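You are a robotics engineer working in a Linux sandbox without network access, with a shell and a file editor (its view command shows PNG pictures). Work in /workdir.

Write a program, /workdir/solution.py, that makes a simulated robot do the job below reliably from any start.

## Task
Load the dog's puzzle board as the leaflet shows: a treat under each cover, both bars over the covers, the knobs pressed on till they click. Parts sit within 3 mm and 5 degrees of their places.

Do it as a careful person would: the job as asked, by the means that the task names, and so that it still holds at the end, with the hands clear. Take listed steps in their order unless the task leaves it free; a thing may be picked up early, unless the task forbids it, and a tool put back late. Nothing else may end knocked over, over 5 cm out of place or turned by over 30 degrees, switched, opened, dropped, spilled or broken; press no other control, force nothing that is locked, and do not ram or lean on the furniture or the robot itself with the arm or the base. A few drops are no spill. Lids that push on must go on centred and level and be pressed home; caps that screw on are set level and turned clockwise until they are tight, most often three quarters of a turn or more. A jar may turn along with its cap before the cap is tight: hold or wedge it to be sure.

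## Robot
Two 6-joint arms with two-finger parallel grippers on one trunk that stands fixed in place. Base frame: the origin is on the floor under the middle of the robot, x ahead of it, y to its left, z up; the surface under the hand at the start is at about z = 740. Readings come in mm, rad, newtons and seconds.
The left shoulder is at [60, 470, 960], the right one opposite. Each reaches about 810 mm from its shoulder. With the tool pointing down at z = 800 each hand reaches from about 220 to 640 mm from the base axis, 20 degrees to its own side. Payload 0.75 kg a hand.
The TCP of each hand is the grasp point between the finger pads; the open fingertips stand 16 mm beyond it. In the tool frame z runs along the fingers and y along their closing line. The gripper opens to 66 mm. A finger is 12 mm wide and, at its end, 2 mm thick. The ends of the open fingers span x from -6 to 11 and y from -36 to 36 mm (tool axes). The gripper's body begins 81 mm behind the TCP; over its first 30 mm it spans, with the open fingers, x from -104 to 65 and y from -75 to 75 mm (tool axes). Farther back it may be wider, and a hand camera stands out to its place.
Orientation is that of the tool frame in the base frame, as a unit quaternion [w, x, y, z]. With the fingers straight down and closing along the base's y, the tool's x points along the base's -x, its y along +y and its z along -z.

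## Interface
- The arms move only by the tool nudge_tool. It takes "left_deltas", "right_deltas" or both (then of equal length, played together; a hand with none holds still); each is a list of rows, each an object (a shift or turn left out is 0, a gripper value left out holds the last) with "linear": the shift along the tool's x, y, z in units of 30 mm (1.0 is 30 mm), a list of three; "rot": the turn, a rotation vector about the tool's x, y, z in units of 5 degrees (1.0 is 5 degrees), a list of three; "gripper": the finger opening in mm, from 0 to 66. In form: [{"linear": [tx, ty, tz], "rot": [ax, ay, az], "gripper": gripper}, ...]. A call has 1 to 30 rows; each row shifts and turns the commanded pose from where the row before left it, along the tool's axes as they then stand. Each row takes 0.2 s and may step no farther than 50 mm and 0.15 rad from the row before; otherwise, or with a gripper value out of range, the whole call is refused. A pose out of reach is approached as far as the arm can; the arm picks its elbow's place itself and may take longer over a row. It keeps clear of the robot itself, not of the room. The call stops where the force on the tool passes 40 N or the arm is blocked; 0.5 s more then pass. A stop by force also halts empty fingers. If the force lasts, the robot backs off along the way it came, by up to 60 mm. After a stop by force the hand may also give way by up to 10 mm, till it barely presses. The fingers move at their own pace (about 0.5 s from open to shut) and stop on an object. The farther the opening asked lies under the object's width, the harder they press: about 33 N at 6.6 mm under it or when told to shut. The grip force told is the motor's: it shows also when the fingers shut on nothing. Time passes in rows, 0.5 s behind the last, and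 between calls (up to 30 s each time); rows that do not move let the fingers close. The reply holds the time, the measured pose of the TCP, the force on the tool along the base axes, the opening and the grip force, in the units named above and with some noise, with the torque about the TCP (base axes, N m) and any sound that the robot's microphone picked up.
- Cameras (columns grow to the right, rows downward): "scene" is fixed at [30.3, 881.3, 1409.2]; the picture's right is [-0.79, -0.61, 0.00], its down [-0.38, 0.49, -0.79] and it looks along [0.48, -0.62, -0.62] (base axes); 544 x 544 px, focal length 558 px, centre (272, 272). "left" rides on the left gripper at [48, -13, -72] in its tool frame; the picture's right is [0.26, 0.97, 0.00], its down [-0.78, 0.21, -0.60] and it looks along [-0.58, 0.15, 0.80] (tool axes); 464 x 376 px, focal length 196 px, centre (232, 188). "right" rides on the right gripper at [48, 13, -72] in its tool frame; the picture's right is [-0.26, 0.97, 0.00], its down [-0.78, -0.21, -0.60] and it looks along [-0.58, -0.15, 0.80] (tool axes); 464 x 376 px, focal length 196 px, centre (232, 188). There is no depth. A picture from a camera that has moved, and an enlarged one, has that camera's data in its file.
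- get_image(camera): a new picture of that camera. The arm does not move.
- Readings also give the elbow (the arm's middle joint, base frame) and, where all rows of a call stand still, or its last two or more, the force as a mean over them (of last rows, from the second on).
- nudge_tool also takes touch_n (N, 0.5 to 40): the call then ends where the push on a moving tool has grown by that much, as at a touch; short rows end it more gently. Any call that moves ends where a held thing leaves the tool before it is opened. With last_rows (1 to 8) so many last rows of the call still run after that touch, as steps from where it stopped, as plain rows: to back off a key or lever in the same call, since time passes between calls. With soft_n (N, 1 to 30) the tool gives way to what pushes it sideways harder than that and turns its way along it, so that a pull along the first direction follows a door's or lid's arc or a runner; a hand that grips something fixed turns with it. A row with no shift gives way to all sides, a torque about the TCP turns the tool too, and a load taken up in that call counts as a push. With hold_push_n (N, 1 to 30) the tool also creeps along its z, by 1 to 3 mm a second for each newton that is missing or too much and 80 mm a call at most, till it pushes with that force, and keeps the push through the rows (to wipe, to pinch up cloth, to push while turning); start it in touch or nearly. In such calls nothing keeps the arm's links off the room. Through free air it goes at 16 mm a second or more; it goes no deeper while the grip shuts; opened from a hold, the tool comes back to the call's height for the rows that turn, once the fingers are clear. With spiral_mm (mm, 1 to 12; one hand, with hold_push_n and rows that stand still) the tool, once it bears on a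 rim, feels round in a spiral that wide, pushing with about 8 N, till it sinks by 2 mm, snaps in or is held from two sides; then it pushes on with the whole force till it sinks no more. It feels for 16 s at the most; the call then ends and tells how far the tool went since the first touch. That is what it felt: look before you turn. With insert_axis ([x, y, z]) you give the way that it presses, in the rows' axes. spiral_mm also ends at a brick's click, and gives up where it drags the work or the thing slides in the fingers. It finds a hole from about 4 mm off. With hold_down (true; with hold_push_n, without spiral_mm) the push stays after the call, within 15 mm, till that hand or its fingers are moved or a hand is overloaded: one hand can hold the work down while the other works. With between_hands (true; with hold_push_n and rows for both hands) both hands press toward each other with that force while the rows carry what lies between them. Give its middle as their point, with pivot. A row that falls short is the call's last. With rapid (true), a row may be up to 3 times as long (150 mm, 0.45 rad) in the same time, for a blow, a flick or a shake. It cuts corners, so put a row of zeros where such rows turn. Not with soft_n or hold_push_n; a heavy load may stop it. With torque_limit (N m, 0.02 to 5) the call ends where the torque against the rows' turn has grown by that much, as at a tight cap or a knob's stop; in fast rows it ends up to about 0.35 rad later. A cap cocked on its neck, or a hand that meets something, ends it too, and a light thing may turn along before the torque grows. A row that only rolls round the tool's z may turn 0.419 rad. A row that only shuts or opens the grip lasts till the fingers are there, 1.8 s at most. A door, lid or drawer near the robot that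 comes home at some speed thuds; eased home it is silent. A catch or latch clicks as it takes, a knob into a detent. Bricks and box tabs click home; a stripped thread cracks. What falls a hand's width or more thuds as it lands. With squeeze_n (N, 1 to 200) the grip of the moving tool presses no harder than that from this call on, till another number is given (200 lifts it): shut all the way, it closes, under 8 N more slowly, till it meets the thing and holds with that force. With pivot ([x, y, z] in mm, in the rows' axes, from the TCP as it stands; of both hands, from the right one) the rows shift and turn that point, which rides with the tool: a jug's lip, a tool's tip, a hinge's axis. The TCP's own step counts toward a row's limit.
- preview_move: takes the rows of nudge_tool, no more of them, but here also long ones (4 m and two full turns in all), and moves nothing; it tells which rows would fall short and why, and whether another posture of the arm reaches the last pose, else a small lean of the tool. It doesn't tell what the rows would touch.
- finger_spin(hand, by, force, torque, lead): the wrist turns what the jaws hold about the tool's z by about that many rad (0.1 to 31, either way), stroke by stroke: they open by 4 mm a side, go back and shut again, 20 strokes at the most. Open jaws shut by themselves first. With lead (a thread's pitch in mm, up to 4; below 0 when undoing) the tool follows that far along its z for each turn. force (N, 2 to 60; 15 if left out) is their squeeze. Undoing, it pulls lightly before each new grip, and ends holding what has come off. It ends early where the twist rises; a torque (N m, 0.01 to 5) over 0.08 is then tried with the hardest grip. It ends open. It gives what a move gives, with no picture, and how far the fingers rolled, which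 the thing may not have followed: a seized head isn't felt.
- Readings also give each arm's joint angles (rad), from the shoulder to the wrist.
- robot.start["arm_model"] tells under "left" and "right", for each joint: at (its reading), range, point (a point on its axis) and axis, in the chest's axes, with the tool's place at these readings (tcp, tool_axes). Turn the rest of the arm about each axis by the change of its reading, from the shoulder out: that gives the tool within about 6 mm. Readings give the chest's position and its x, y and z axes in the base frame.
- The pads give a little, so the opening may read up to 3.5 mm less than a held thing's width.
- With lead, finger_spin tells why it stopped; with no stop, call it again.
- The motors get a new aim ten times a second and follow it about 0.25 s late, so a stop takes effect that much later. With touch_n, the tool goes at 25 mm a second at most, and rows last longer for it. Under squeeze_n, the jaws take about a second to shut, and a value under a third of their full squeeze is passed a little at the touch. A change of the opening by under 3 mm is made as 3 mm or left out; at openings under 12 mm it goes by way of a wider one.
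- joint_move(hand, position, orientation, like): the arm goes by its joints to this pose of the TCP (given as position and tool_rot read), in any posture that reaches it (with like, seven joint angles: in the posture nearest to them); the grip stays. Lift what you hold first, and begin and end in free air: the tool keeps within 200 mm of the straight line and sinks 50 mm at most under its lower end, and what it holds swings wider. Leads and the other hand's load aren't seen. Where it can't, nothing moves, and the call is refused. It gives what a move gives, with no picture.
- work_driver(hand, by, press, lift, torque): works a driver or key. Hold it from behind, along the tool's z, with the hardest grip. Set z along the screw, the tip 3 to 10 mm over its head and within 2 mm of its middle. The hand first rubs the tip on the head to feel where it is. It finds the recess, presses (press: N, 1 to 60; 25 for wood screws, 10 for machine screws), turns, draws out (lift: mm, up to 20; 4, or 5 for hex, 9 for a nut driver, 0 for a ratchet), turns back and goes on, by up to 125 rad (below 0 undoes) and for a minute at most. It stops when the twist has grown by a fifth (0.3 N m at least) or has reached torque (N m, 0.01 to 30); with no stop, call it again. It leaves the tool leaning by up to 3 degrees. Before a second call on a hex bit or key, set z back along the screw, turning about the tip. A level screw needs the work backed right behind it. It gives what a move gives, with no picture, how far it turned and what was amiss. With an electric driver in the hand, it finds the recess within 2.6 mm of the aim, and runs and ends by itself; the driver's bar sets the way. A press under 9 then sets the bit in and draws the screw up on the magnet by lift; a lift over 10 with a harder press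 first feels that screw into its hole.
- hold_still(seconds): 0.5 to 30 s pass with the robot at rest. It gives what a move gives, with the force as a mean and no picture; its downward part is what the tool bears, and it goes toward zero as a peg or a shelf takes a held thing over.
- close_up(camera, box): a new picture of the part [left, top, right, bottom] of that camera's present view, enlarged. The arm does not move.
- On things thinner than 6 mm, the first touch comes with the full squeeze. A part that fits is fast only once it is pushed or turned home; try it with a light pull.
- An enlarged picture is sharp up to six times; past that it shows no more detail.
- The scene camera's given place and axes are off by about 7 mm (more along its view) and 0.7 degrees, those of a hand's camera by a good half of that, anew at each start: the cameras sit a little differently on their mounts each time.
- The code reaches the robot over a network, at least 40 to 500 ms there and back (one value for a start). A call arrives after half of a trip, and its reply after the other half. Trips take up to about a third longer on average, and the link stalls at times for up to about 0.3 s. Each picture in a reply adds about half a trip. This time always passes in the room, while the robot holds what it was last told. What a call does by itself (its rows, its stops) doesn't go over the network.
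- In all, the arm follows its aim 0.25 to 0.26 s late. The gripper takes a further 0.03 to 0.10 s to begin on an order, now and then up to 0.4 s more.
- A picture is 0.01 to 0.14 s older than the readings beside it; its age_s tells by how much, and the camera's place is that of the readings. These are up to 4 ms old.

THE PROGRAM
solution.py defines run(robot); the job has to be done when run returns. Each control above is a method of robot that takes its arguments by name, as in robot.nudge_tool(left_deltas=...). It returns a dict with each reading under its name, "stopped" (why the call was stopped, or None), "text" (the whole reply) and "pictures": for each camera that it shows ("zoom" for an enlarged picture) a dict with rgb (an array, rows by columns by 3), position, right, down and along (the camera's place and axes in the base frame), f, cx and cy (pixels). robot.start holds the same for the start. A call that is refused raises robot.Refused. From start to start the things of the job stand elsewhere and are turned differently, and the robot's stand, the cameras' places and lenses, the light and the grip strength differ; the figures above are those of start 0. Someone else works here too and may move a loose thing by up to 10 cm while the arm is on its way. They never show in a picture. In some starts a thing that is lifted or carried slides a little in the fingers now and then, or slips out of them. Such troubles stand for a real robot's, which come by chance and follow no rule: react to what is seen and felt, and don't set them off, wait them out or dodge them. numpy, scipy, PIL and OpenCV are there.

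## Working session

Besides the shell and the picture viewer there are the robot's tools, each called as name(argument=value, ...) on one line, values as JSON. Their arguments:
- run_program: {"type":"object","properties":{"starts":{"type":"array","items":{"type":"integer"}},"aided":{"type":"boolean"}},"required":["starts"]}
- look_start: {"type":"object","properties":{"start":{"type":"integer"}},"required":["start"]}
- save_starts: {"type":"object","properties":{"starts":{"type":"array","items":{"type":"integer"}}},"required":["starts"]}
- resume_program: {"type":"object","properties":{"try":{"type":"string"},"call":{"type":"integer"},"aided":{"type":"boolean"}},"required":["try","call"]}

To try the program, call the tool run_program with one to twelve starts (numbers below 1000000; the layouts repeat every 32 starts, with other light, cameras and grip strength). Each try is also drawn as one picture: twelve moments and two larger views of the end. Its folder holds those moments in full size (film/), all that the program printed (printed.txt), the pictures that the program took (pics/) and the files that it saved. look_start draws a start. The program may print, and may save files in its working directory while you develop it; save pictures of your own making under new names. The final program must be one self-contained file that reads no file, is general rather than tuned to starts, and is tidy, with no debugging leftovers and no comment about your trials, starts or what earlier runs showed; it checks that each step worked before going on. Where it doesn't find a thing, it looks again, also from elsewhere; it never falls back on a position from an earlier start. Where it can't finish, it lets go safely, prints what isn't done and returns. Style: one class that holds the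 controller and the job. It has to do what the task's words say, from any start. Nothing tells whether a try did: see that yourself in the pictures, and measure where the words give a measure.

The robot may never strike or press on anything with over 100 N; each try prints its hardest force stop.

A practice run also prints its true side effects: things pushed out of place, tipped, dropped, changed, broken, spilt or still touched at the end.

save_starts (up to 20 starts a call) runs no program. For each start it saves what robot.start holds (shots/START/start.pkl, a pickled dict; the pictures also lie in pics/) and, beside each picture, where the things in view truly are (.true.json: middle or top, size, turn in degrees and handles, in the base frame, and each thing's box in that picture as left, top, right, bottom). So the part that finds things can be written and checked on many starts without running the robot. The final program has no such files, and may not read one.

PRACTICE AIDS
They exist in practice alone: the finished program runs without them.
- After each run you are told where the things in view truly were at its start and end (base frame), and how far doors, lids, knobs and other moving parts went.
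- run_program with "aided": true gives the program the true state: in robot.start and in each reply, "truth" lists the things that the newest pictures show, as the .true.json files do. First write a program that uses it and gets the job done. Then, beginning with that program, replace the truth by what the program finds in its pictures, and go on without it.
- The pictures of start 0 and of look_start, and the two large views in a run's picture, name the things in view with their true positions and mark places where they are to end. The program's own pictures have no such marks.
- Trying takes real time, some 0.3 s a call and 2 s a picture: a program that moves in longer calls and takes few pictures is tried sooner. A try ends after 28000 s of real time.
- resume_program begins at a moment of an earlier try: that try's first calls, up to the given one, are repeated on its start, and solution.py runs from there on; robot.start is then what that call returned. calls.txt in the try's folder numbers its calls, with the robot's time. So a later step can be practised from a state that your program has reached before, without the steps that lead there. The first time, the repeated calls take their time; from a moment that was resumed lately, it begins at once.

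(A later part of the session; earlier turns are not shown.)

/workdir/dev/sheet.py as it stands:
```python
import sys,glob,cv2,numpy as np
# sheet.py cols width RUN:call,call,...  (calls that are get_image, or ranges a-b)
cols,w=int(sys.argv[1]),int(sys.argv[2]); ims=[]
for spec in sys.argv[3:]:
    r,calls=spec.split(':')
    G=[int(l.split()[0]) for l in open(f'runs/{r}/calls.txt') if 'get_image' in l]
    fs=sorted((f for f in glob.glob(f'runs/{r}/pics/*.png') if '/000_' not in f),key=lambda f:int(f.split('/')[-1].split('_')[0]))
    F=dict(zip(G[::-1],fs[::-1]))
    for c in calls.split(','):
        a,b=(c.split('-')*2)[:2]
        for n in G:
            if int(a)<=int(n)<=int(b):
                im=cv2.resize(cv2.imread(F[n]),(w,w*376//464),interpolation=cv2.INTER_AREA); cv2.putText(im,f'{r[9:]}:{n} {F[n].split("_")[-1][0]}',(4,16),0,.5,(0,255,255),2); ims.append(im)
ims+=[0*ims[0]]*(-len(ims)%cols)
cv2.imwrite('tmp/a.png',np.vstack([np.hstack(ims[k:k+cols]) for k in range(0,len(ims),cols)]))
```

View /workdir/tmp/c113.png

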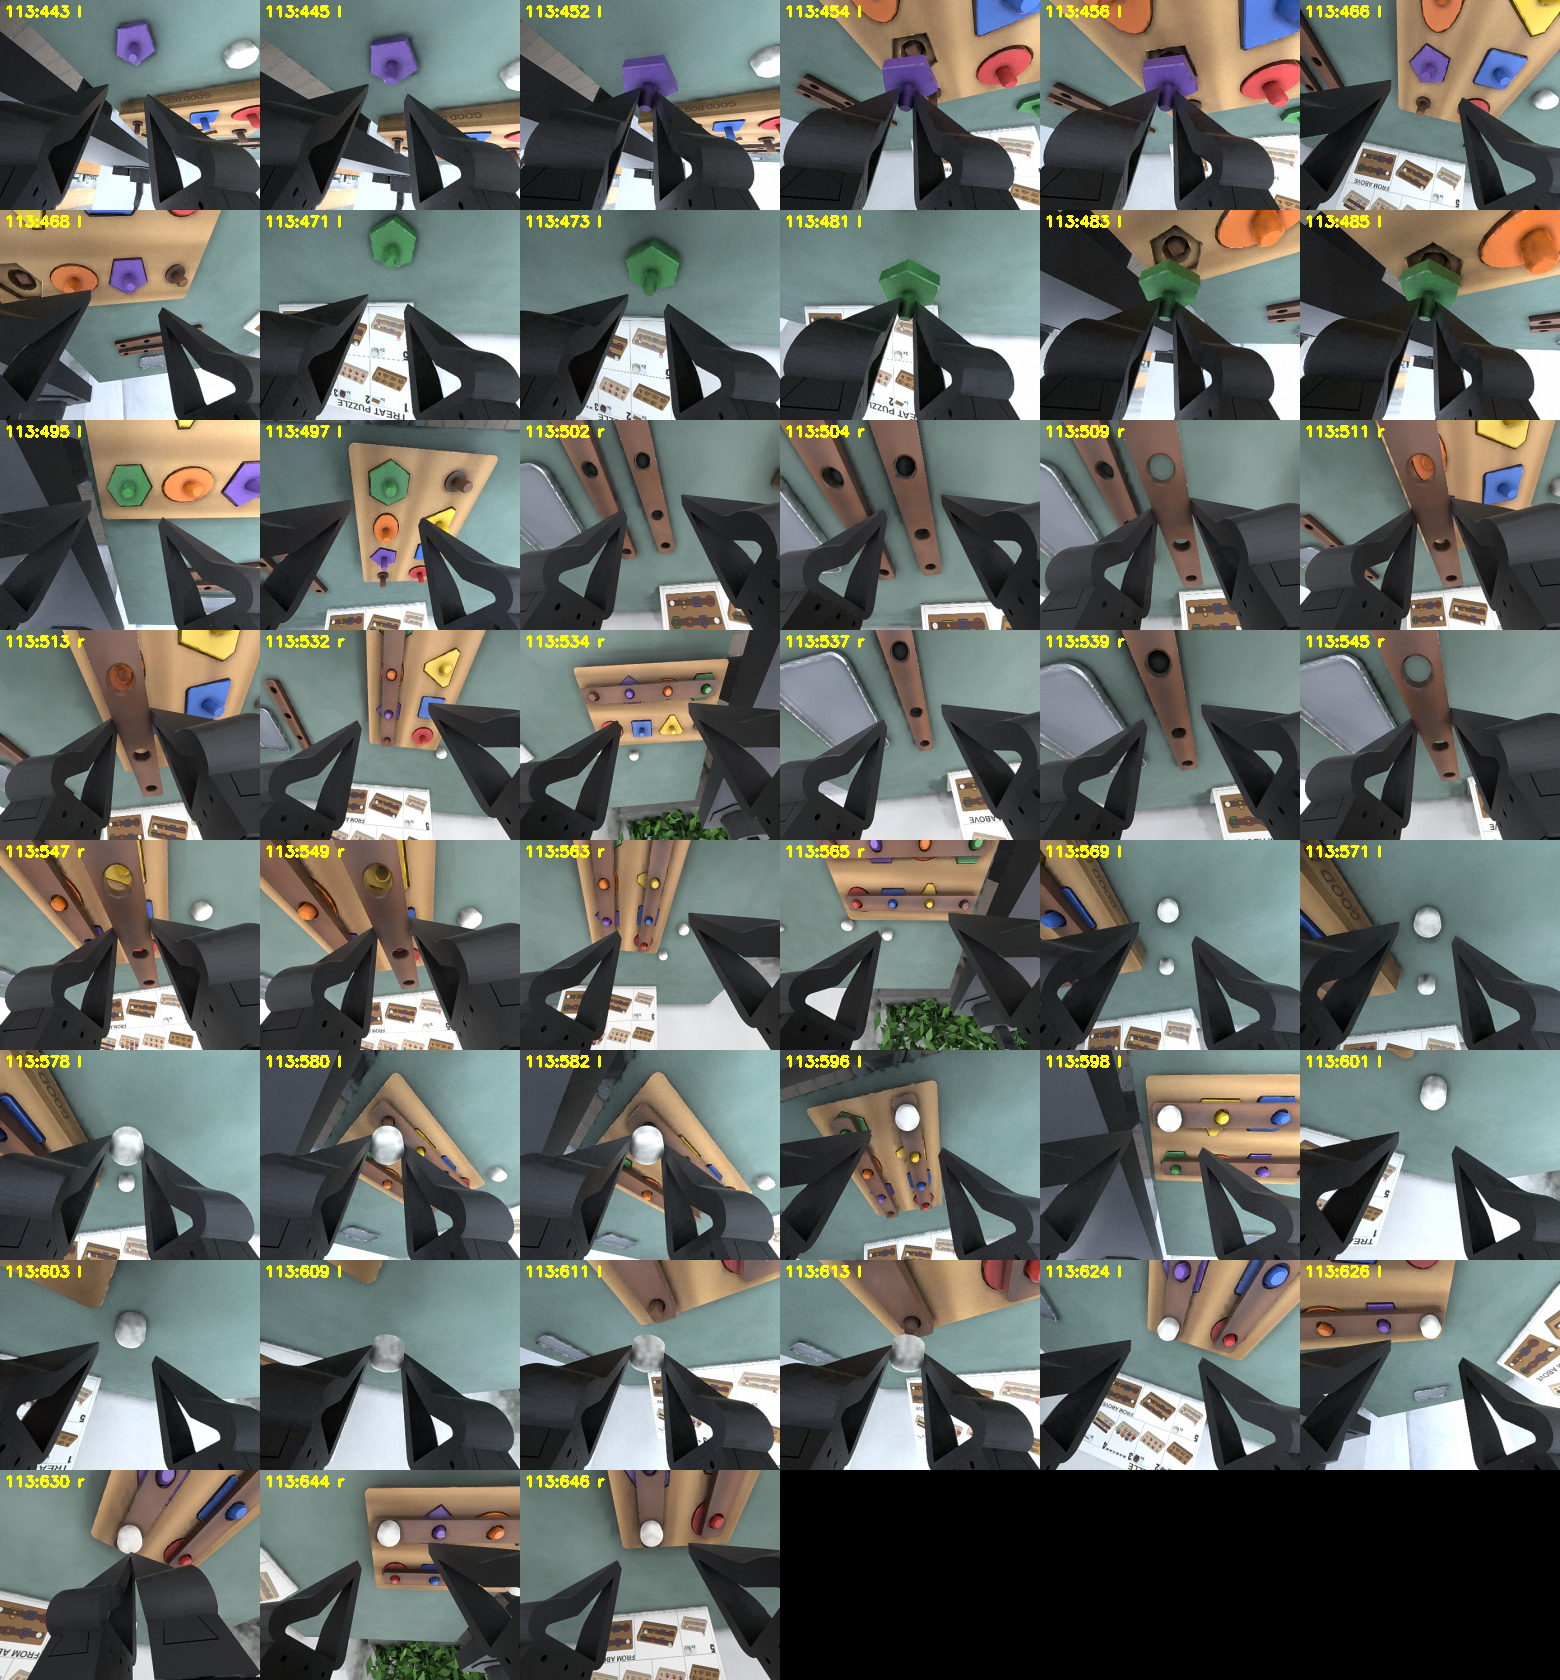

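```bash
cd /workdir && python3 - <<'E'
import cv2,glob,numpy as np
fs=sorted(glob.glob('runs/050_start112/film/*.png'))
ims=[]
for f in fs:
    im=cv2.imread(f); im=cv2.resize(im,(400,400),interpolation=cv2.INTER_AREA); cv2.putText(im,f.split('/')[-1],(4,16),0,.55,(0,255,255),2); ims.append(im)
cv2.imwrite('tmp/f112.png',np.vstack([np.hstack(ims[k:k+4]) for k in range(0,12,4)]))
E
grep -n get_image runs/050_start112/calls.txt | awk '{print $1,$2}' | cut -d: -f2 | tr '\n' ';' | cut -c1-2500
```

```text
5 11.2;7 15.0;9 18.7;11 21.6;13 25.4;15 29.1;18 34.9;20 38.7;22 42.4;24 45.3;26 49.1;28 52.8;30 62.0;32 69.1;34 74.1;36 78.6;38 84.1;40 87.3;42 90.7;44 95.8;47 108.6;49 114.5;51 119.1;53 122.9;55 126.7;57 132.9;59 136.8;61 140.2;66 186.2;68 187.9;77 205.3;81 217.7;83 219.5;95 240.9;99 253.9;101 255.8;111 273.8;114 280.3;116 282.0;121 290.0;123 295.3;125 296.9;136 311.9;138 316.9;141 322.7;143 324.4;148 332.4;150 337.1;152 338.6;166 355.6;168 360.2;171 365.1;173 366.9;178 374.3;180 380.5;182 382.2;198 401.2;200 406.4;203 410.9;205 412.8;211 421.1;213 426.0;215 427.7;227 443.3;229 447.8;232 454.2;234 455.9;240 464.6;242 469.5;244 471.1;253 483.2;256 488.1;259 494.7;261 496.4;266 503.8;268 508.7;270 510.2;287 531.2;289 535.9;293 548.0;295 549.8;301 557.2;303 560.9;305 562.5;318 584.6;320 589.2;323 594.9;325 596.6;332 604.9;334 611.2;336 612.7;351 633.4;353 637.5;356 645.3;358 647.2;364 654.6;366 660.7;368 662.3;382 694.7;384 699.7;387 704.9;389 706.6;395 714.0;397 719.0;399 720.6;411 743.6;413 748.7;417 759.9;419 761.6;426 770.3;428 776.8;430 778.4;446 810.4;448 814.8;452 826.4;454 828.0;461 836.1;472 857.0;474 860.5;476 864.5;479 875.8;481 877.5;490 888.1;492 892.2;494 893.7;506 908.9;508 913.4;512 924.7;514 926.3;521 935.0;524 940.0;526 941.6;538 957.4;540 962.5;543 970.1;545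 971.9;550 978.0;560 1001.2;562 1005.7;564 1009.1;567 1022.4;569 1024.2;575 1031.2;578 1044.2;580 1045.9;598 1068.8;600 1073.7;604 1084.0;606 1085.7;613 1094.1;615 1099.2;617 1100.7;633 1130.6;635 1135.0;638 1139.7;651 1157.7;653 1162.9;656 1169.0;658 1170.7;669 1183.5;671 1187.8;673 1189.6;693 1228.5;695 1233.2;698 1237.9;710 1255.2;712 1259.5;
```

View /workdir/tmp/f112.png

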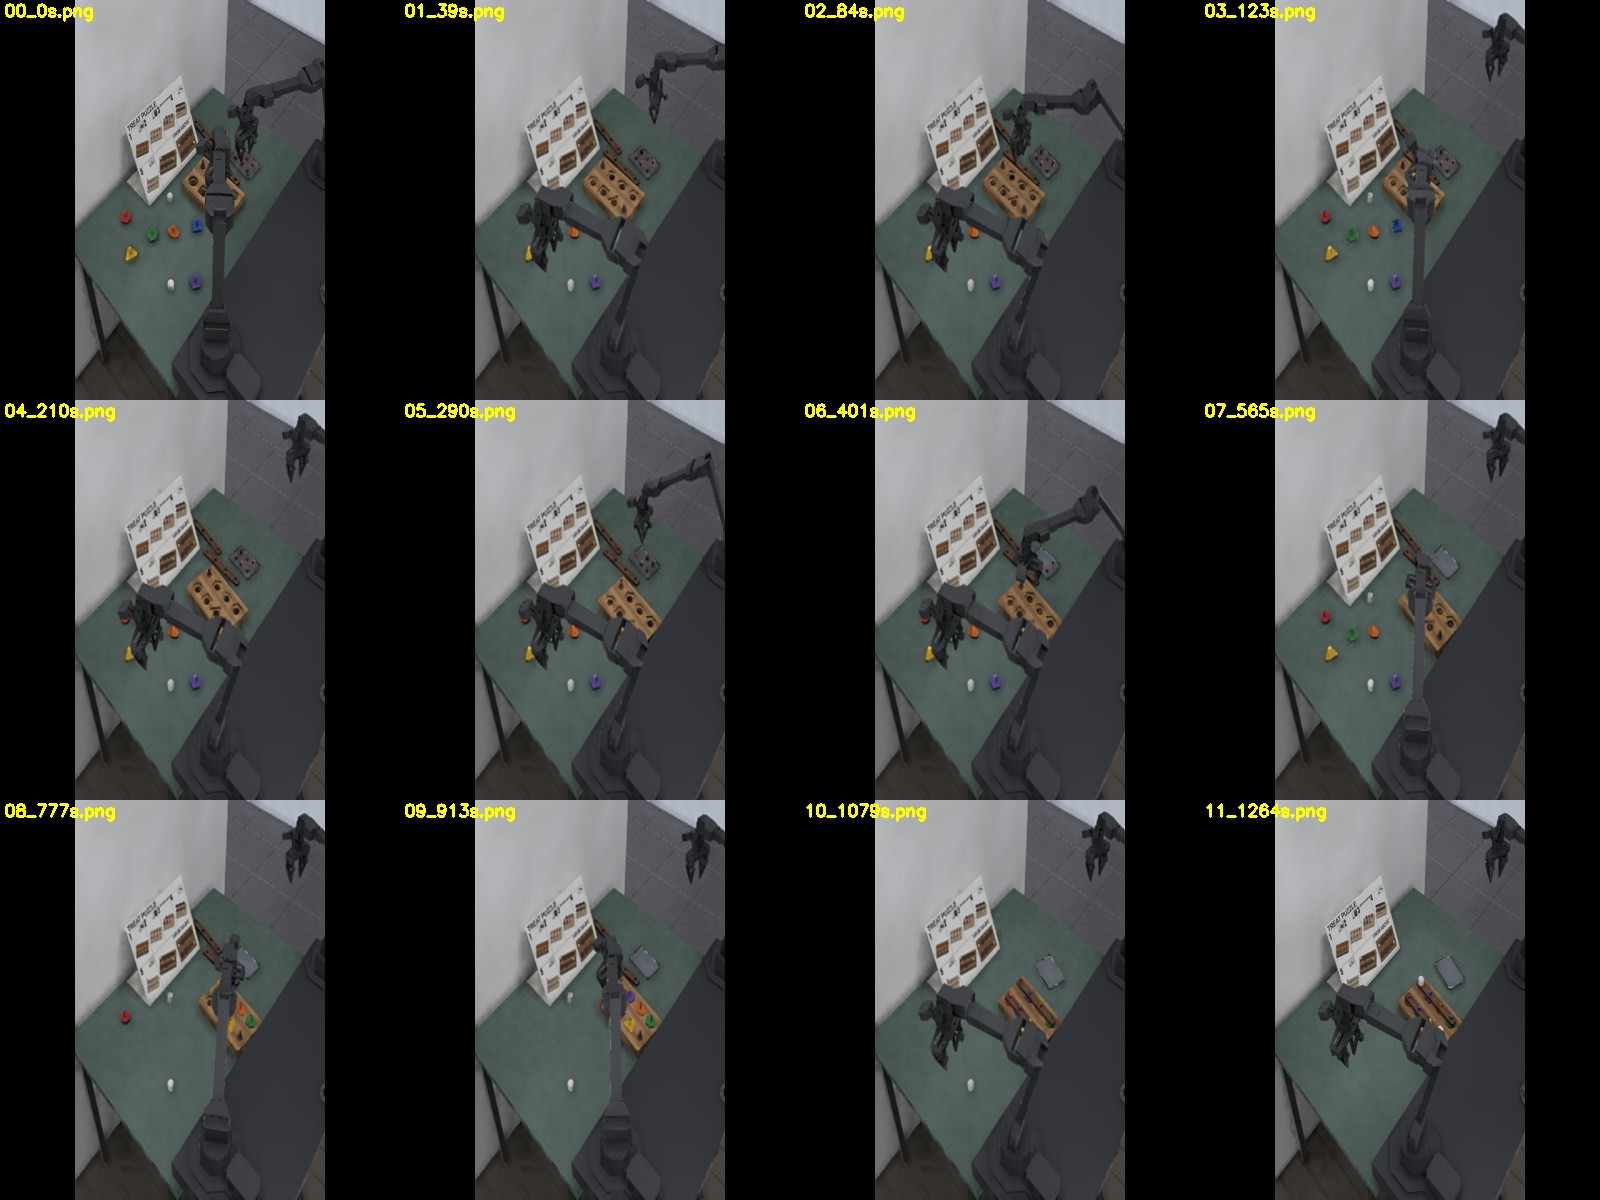

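```bash
cd /workdir && python3 dev/sheet.py 5 330 050_start112:506-606 && sed -n 505,600p runs/050_start112/calls.txt | awk '{printf "%s %s %s; ",$1,$2,$4}'
```

```text
505 908.9 nudge_tool; 506 908.9 get_image; 507 913.4 nudge_tool; 508 913.4 get_image; 509 918.1 nudge_tool; 510 923.7 nudge_tool; 511 924.7 nudge_tool; 512 924.7 get_image; 513 926.2 nudge_tool; 514 926.3 get_image; 515 927.8 nudge_tool; 516 929.2 nudge_tool; 517 930.4 nudge_tool; 518 931.3 nudge_tool; 519 932.8 nudge_tool; 520 935.0 nudge_tool; 521 935.0 get_image; 522 936.0 joint_move; 523 940.0 nudge_tool; 524 940.0 get_image; 525 941.6 nudge_tool; 526 941.6 get_image; 527 943.2 nudge_tool; 528 944.2 nudge_tool; 529 945.1 nudge_tool; 530 946.5 nudge_tool; 531 947.9 nudge_tool; 532 949.3 nudge_tool; 533 950.1 nudge_tool; 534 951.0 nudge_tool; 535 953.2 nudge_tool; 536 955.6 nudge_tool; 537 957.4 nudge_tool; 538 957.4 get_image; 539 962.5 nudge_tool; 540 962.5 get_image; 541 969.1 nudge_tool; 542 970.0 nudge_tool; 543 970.1 get_image; 544 971.8 nudge_tool; 545 971.9 get_image; 546 973.5 nudge_tool; 547 974.8 nudge_tool; 548 975.8 nudge_tool; 549 978.0 nudge_tool; 550 978.0 get_image; 551 984.9 nudge_tool; 552 988.1 nudge_tool; 553 989.4 nudge_tool; 554 990.8 nudge_tool; 555 991.6 nudge_tool; 556 993.4 nudge_tool; 557 995.6 nudge_tool; 558 999.7 nudge_tool; 559 1001.1 nudge_tool; 560 1001.2 get_image; 561 1005.6 nudge_tool; 562 1005.7 get_image; 563 1009.1 nudge_tool; 564 1009.1 get_image; 565 1021.2 nudge_tool; 566 1022.4 nudge_tool; 567 1022.4 get_image; 568 1024.1 nudge_tool; 569 1024.2 get_image; 570 1025.3 nudge_tool; 571 1026.7 nudge_tool; 572 1028.0 nudge_tool; 573 1029.0 nudge_tool; 574 1031.2 nudge_tool; 575 1031.2 get_image; 576 1038.0 nudge_tool; 577 1044.2 nudge_tool; 578 1044.2 get_image; 579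 1045.8 nudge_tool; 580 1045.9 get_image; 581 1047.4 nudge_tool; 582 1048.6 nudge_tool; 583 1049.6 nudge_tool; 584 1050.5 nudge_tool; 585 1051.5 nudge_tool; 586 1052.5 nudge_tool; 587 1053.5 nudge_tool; 588 1054.4 nudge_tool; 589 1055.8 nudge_tool; 590 1057.2 nudge_tool; 591 1058.5 nudge_tool; 592 1059.5 nudge_tool; 593 1060.3 nudge_tool; 594 1061.7 nudge_tool; 595 1063.9 nudge_tool; 596 1067.8 nudge_tool; 597 1068.7 nudge_tool; 598 1068.8 get_image; 599 1073.7 nudge_tool; 600 1073.7 get_image; 
```

View /workdir/tmp/a.png

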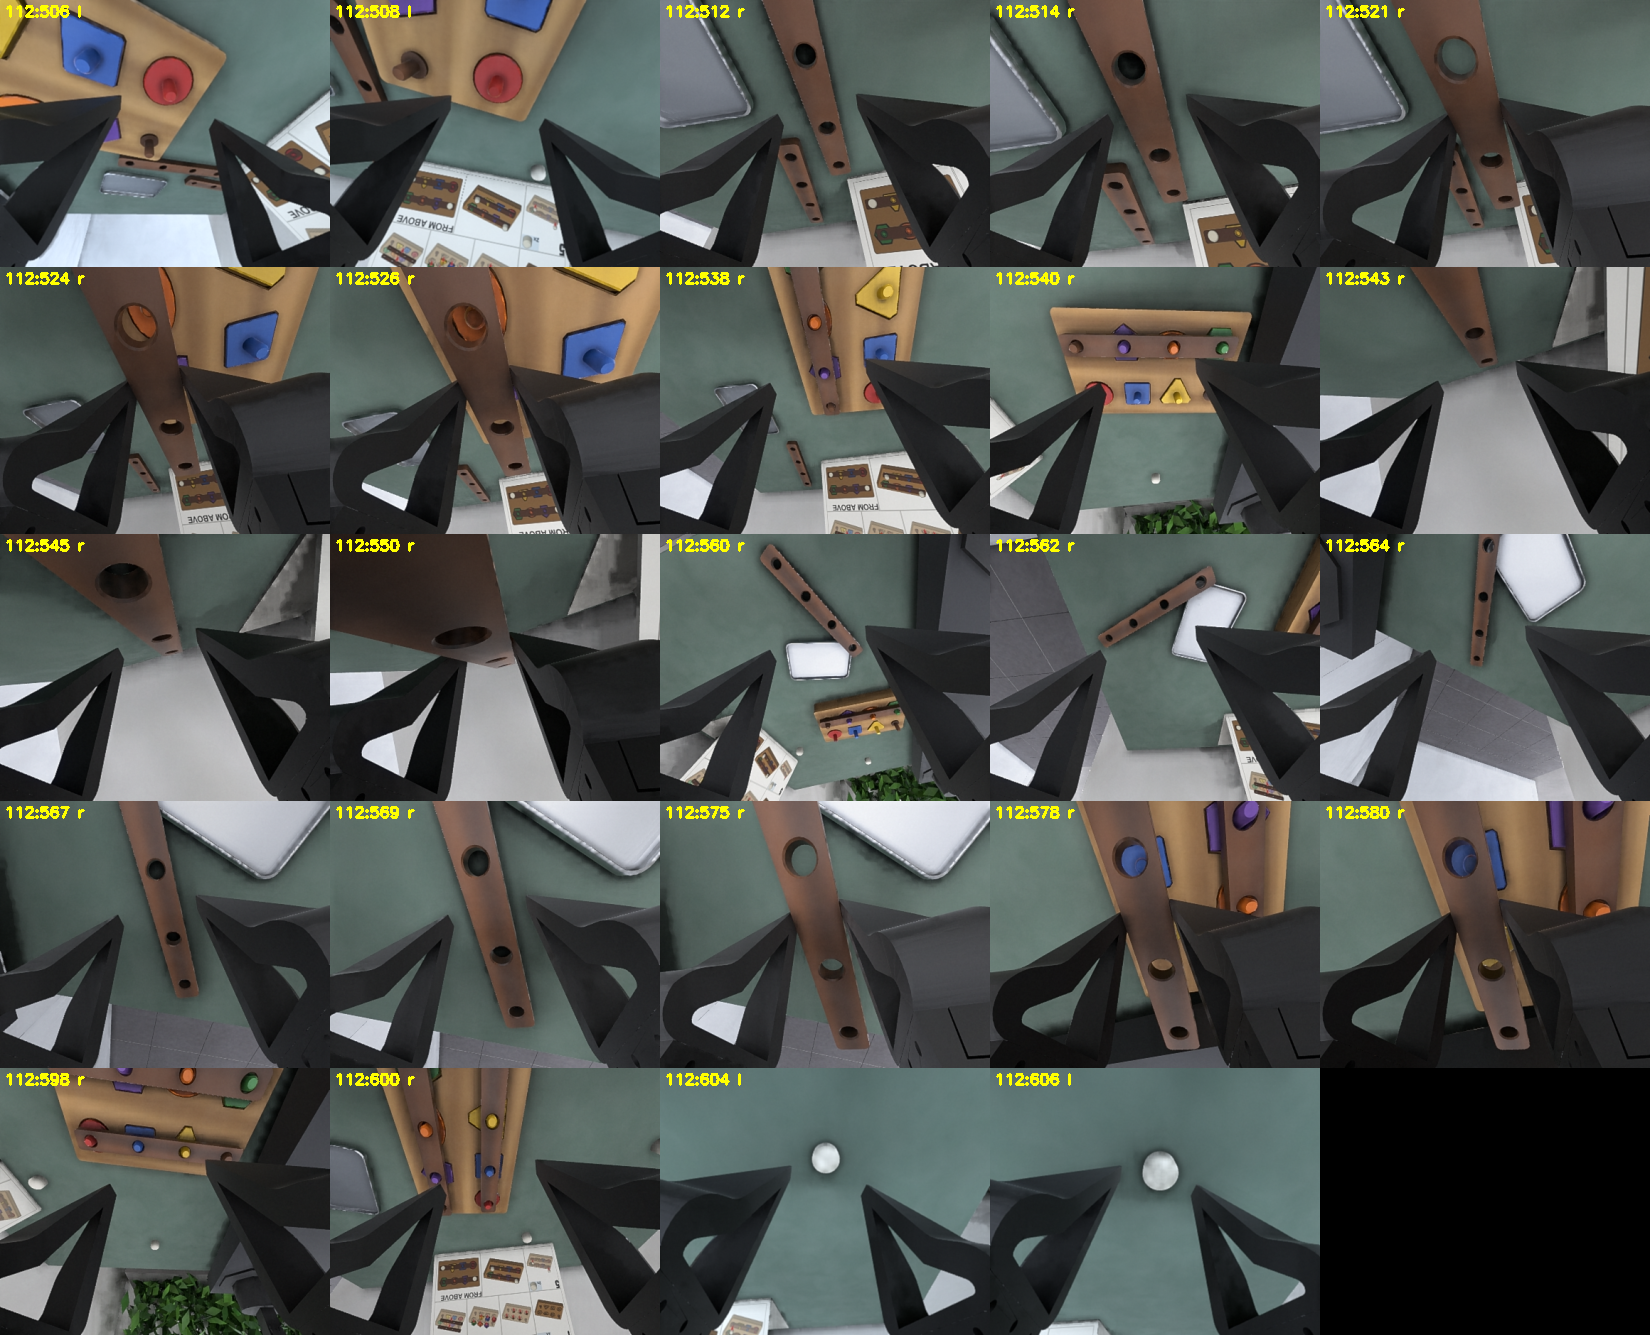

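save_starts(starts=[112])

```text
shots/112: start.pkl, pics/000_scene.true.json, pics/000_right.true.json, pics/000_left.true.json
```

```bash
cd /workdir && wc -l src/*.py && cat final.sh && grep -n "def " solution.py
```

```text
  516 src/a_head.py
  226 src/b_arms.py
  336 src/c_sight.py
  201 src/d_plan.py
  321 src/e_job.py
 1600 total
#!/bin/bash
{ cat src/*.py; printf '\n\ndef run(robot):\n    PuzzleLoader(robot).work()\n'; } > solution.py && python3 -c "import solution" && wc -l solution.py
26:def shift(x, y, z):
33:def turn(axis, angle):
41:def from_twist(twist):
47:def to_twist(pose):
51:def carry(pose, points):
55:def unit(vectors):
59:def raised(pose, height, up=UP):
63:def heading(pose):
67:def tilt(pose):
71:def flat(pose):
76:def apart(one, other):
80:def levelled(pose, height):
84:def pointing(yaw, lean):
96:def forward(q):
102:def inverse(pose):
116:def within_range(q, spare=0.):
120:def jacobian(q, point=(0, 0, 0)):
129:def polygon(distances, first=0.):
134:def ellipse(a, b, count=24):
139:def rectangle(a, b, corner):
144:def ring(outline, grow, z, at=(0, 0)):
150:def solid(colour, points):
156:def prism(colour, outline, profile, at=(0, 0)):
160:def rim(colour, points, bevel=0., by_tint=0.):
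165:def dotted(loop, pitch):
175:def pierces(body, eye, points, margin, depth):
192:def finger_section(section, gap, side):
198:def gripper_points(gap):
208:def way_out(tool):
213:def gripper_body(kind):
231:def top_face(colour, outline, edge, pitch, solids=()):
237:def cover_kind(colour, outline, symmetry, well):
283:def twins(kind, poses):
289:def resting(kind, pose):
296:def toppled(kind):
303:def board_kind(covered=()):
323:def chroma(rgb):
328:def likeness(rgb, cast, colour):
334:    def distance(*tints):
342:def pixels(view, points):
347:def near(views, pose, distance):
351:def shown(view, spots):
358:def sampled(view, spots):
364:def contour(view, kind, pose, screens):
396:def edges(view, kind, pose, span, screens):
422:def belief(shifts, turns):
427:def reframed(prior, pose):
434:def standing(sideways, height, tipped, turned):
438:def track(views, kind, guess, prior, spans, screens=()):
467:def cell_of(points):
474:def paint(grid, points, value):
479:def stencil(kind, yaw):
488:def slides(kind, middles, facings, room, shoulders):
493:    def reached(spots):
497:    def clearance(middle, facing):
531:    def __init__(self, robot):
554:    def read(self, reply):
564:    def call(self, control, **arguments):
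574:    def tool(arm, q=None):
579:    def joints(arm, pose):
584:    def lead(arm, q):
590:    def anchor(self, arm):
600:    def nudge(self, arm, rows, **options):
612:    def send(self, arm, aims):
627:    def push(self, arm, force, slant=0., **options):
633:    def glide(self, arm, goals, pace=25.):
652:    def trim(self, arm, goal, point, pace=4.):
669:    def settle(self, arm, goal, point=PAD, within=.7):
679:    def descend(self, arm, goal, point, guided=0., up=UP):
695:    def relax(self, arm):
700:    def rise(self, arm, height, up=UP):
703:    def underside(self, arm, pose):
710:    def aloft(self, arm, pose):
713:    def travel(self, arm, goal):
727:    def park(self, arm):
734:    def grip(self, arm, gap, squeeze=200):
737:    def release(self, arm):
745:    def look(self, arm):
760:    def orient(self, view):
773:    def from_above(self, view, height):
780:    def balance(self, arm, views):
790:    def note_bare(self, view):
794:    def things(self, without=None):
805:    def screens(self, thing):
812:    def spot(self, view, kind, level=0., prior=LEVEL):
839:    def sight(self, views, kind):
844:    def hunt(self, views, kind):
860:    def take_stock(self, views, finder):
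880:    def plausible(self, kind, fit):
894:    def right_way_round(views, pose):
904:    def forget(self, thing):
910:    def refit(self, views, thing, prior, least=.7, looks=None):
921:    def refit_board(self, view):
927:    def viewpoint(self, arm, target, swing, elevation, distance, roll):
935:    def look_from(self, arm, pose):
941:    def circle(self, target, height, rolls):
953:    def sweep(self, arm, twist=0.):
963:    def search(self, part):
982:    def notice_treats(self, view):
994:    def find_board(self, views, prior=LEVEL):
1000:    def regain_board(self):
1009:    def study_board(self, arm, count=8):
1035:    def calibrate(self, sightings):
1040:        def misses(values):
1055:    def survey(self):
1081:    def relief(self, without=None):
1095:    def room(self, without=None):
1104:    def clear(self, heights, points):
1107:    def strain(self, arm, poses, spare=0.):
1116:    def fingertips_at(height, yaw, lean):
1121:    def vacancies(self, kind):
1125:    def fittings(self, kind):
1129:    def stopovers(self, part):
1152:    def approaches(kind, steepest):
1157:    def choose_grasp(self, part, places, extra, steepest):
1186:    def choose_among(self, part, grasps, extra):
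1194:    def choose_stretch(self, part):
1201:    def choose_pinch(self, part):
1210:    def choose_detour(self, part):
1219:    def choose_place(self, arm, part, hold, places, extra, spare=0.):
1229:    def remoteness(self, thing, middles, facings, room):
1231:        def beyond(reach, bar_middles):
1243:    def choose_path(self, thing, start, way, tips):
1256:    def choose_drag(self, thing):
1282:    def approach(self, arm, thing, grasp, gap, above):
1309:    def perched(self, thing):
1313:    def holds(arm, kind):
1316:    def drag(self, thing):
1331:    def fetch(self, parts):
1344:    def move_over(self):
1357:    def pick(self, plan, part):
1375:    def gauge(self, arm, view, trusted=False):
1390:    def deliver(self, arm):
1403:    def set_down(self, arm):
1418:    def let_go(self, arm):
1424:    def fit(self, arm, seat):
1428:        def over(height):
1431:        def height():
1461:    def hover(self, kind, pose, gap):
1477:    def press(self, knob):
1485:    def centre(self, treat, off):
1504:    def book_covers(self):
1507:    def inspect(self, part):
1541:    def draw_board(self):
1547:    def advance(self, stage):
1569:    def retire(self):
1582:    def persist(turns, step, *arguments):
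1592:    def work(self):
1603:def run(robot):
```

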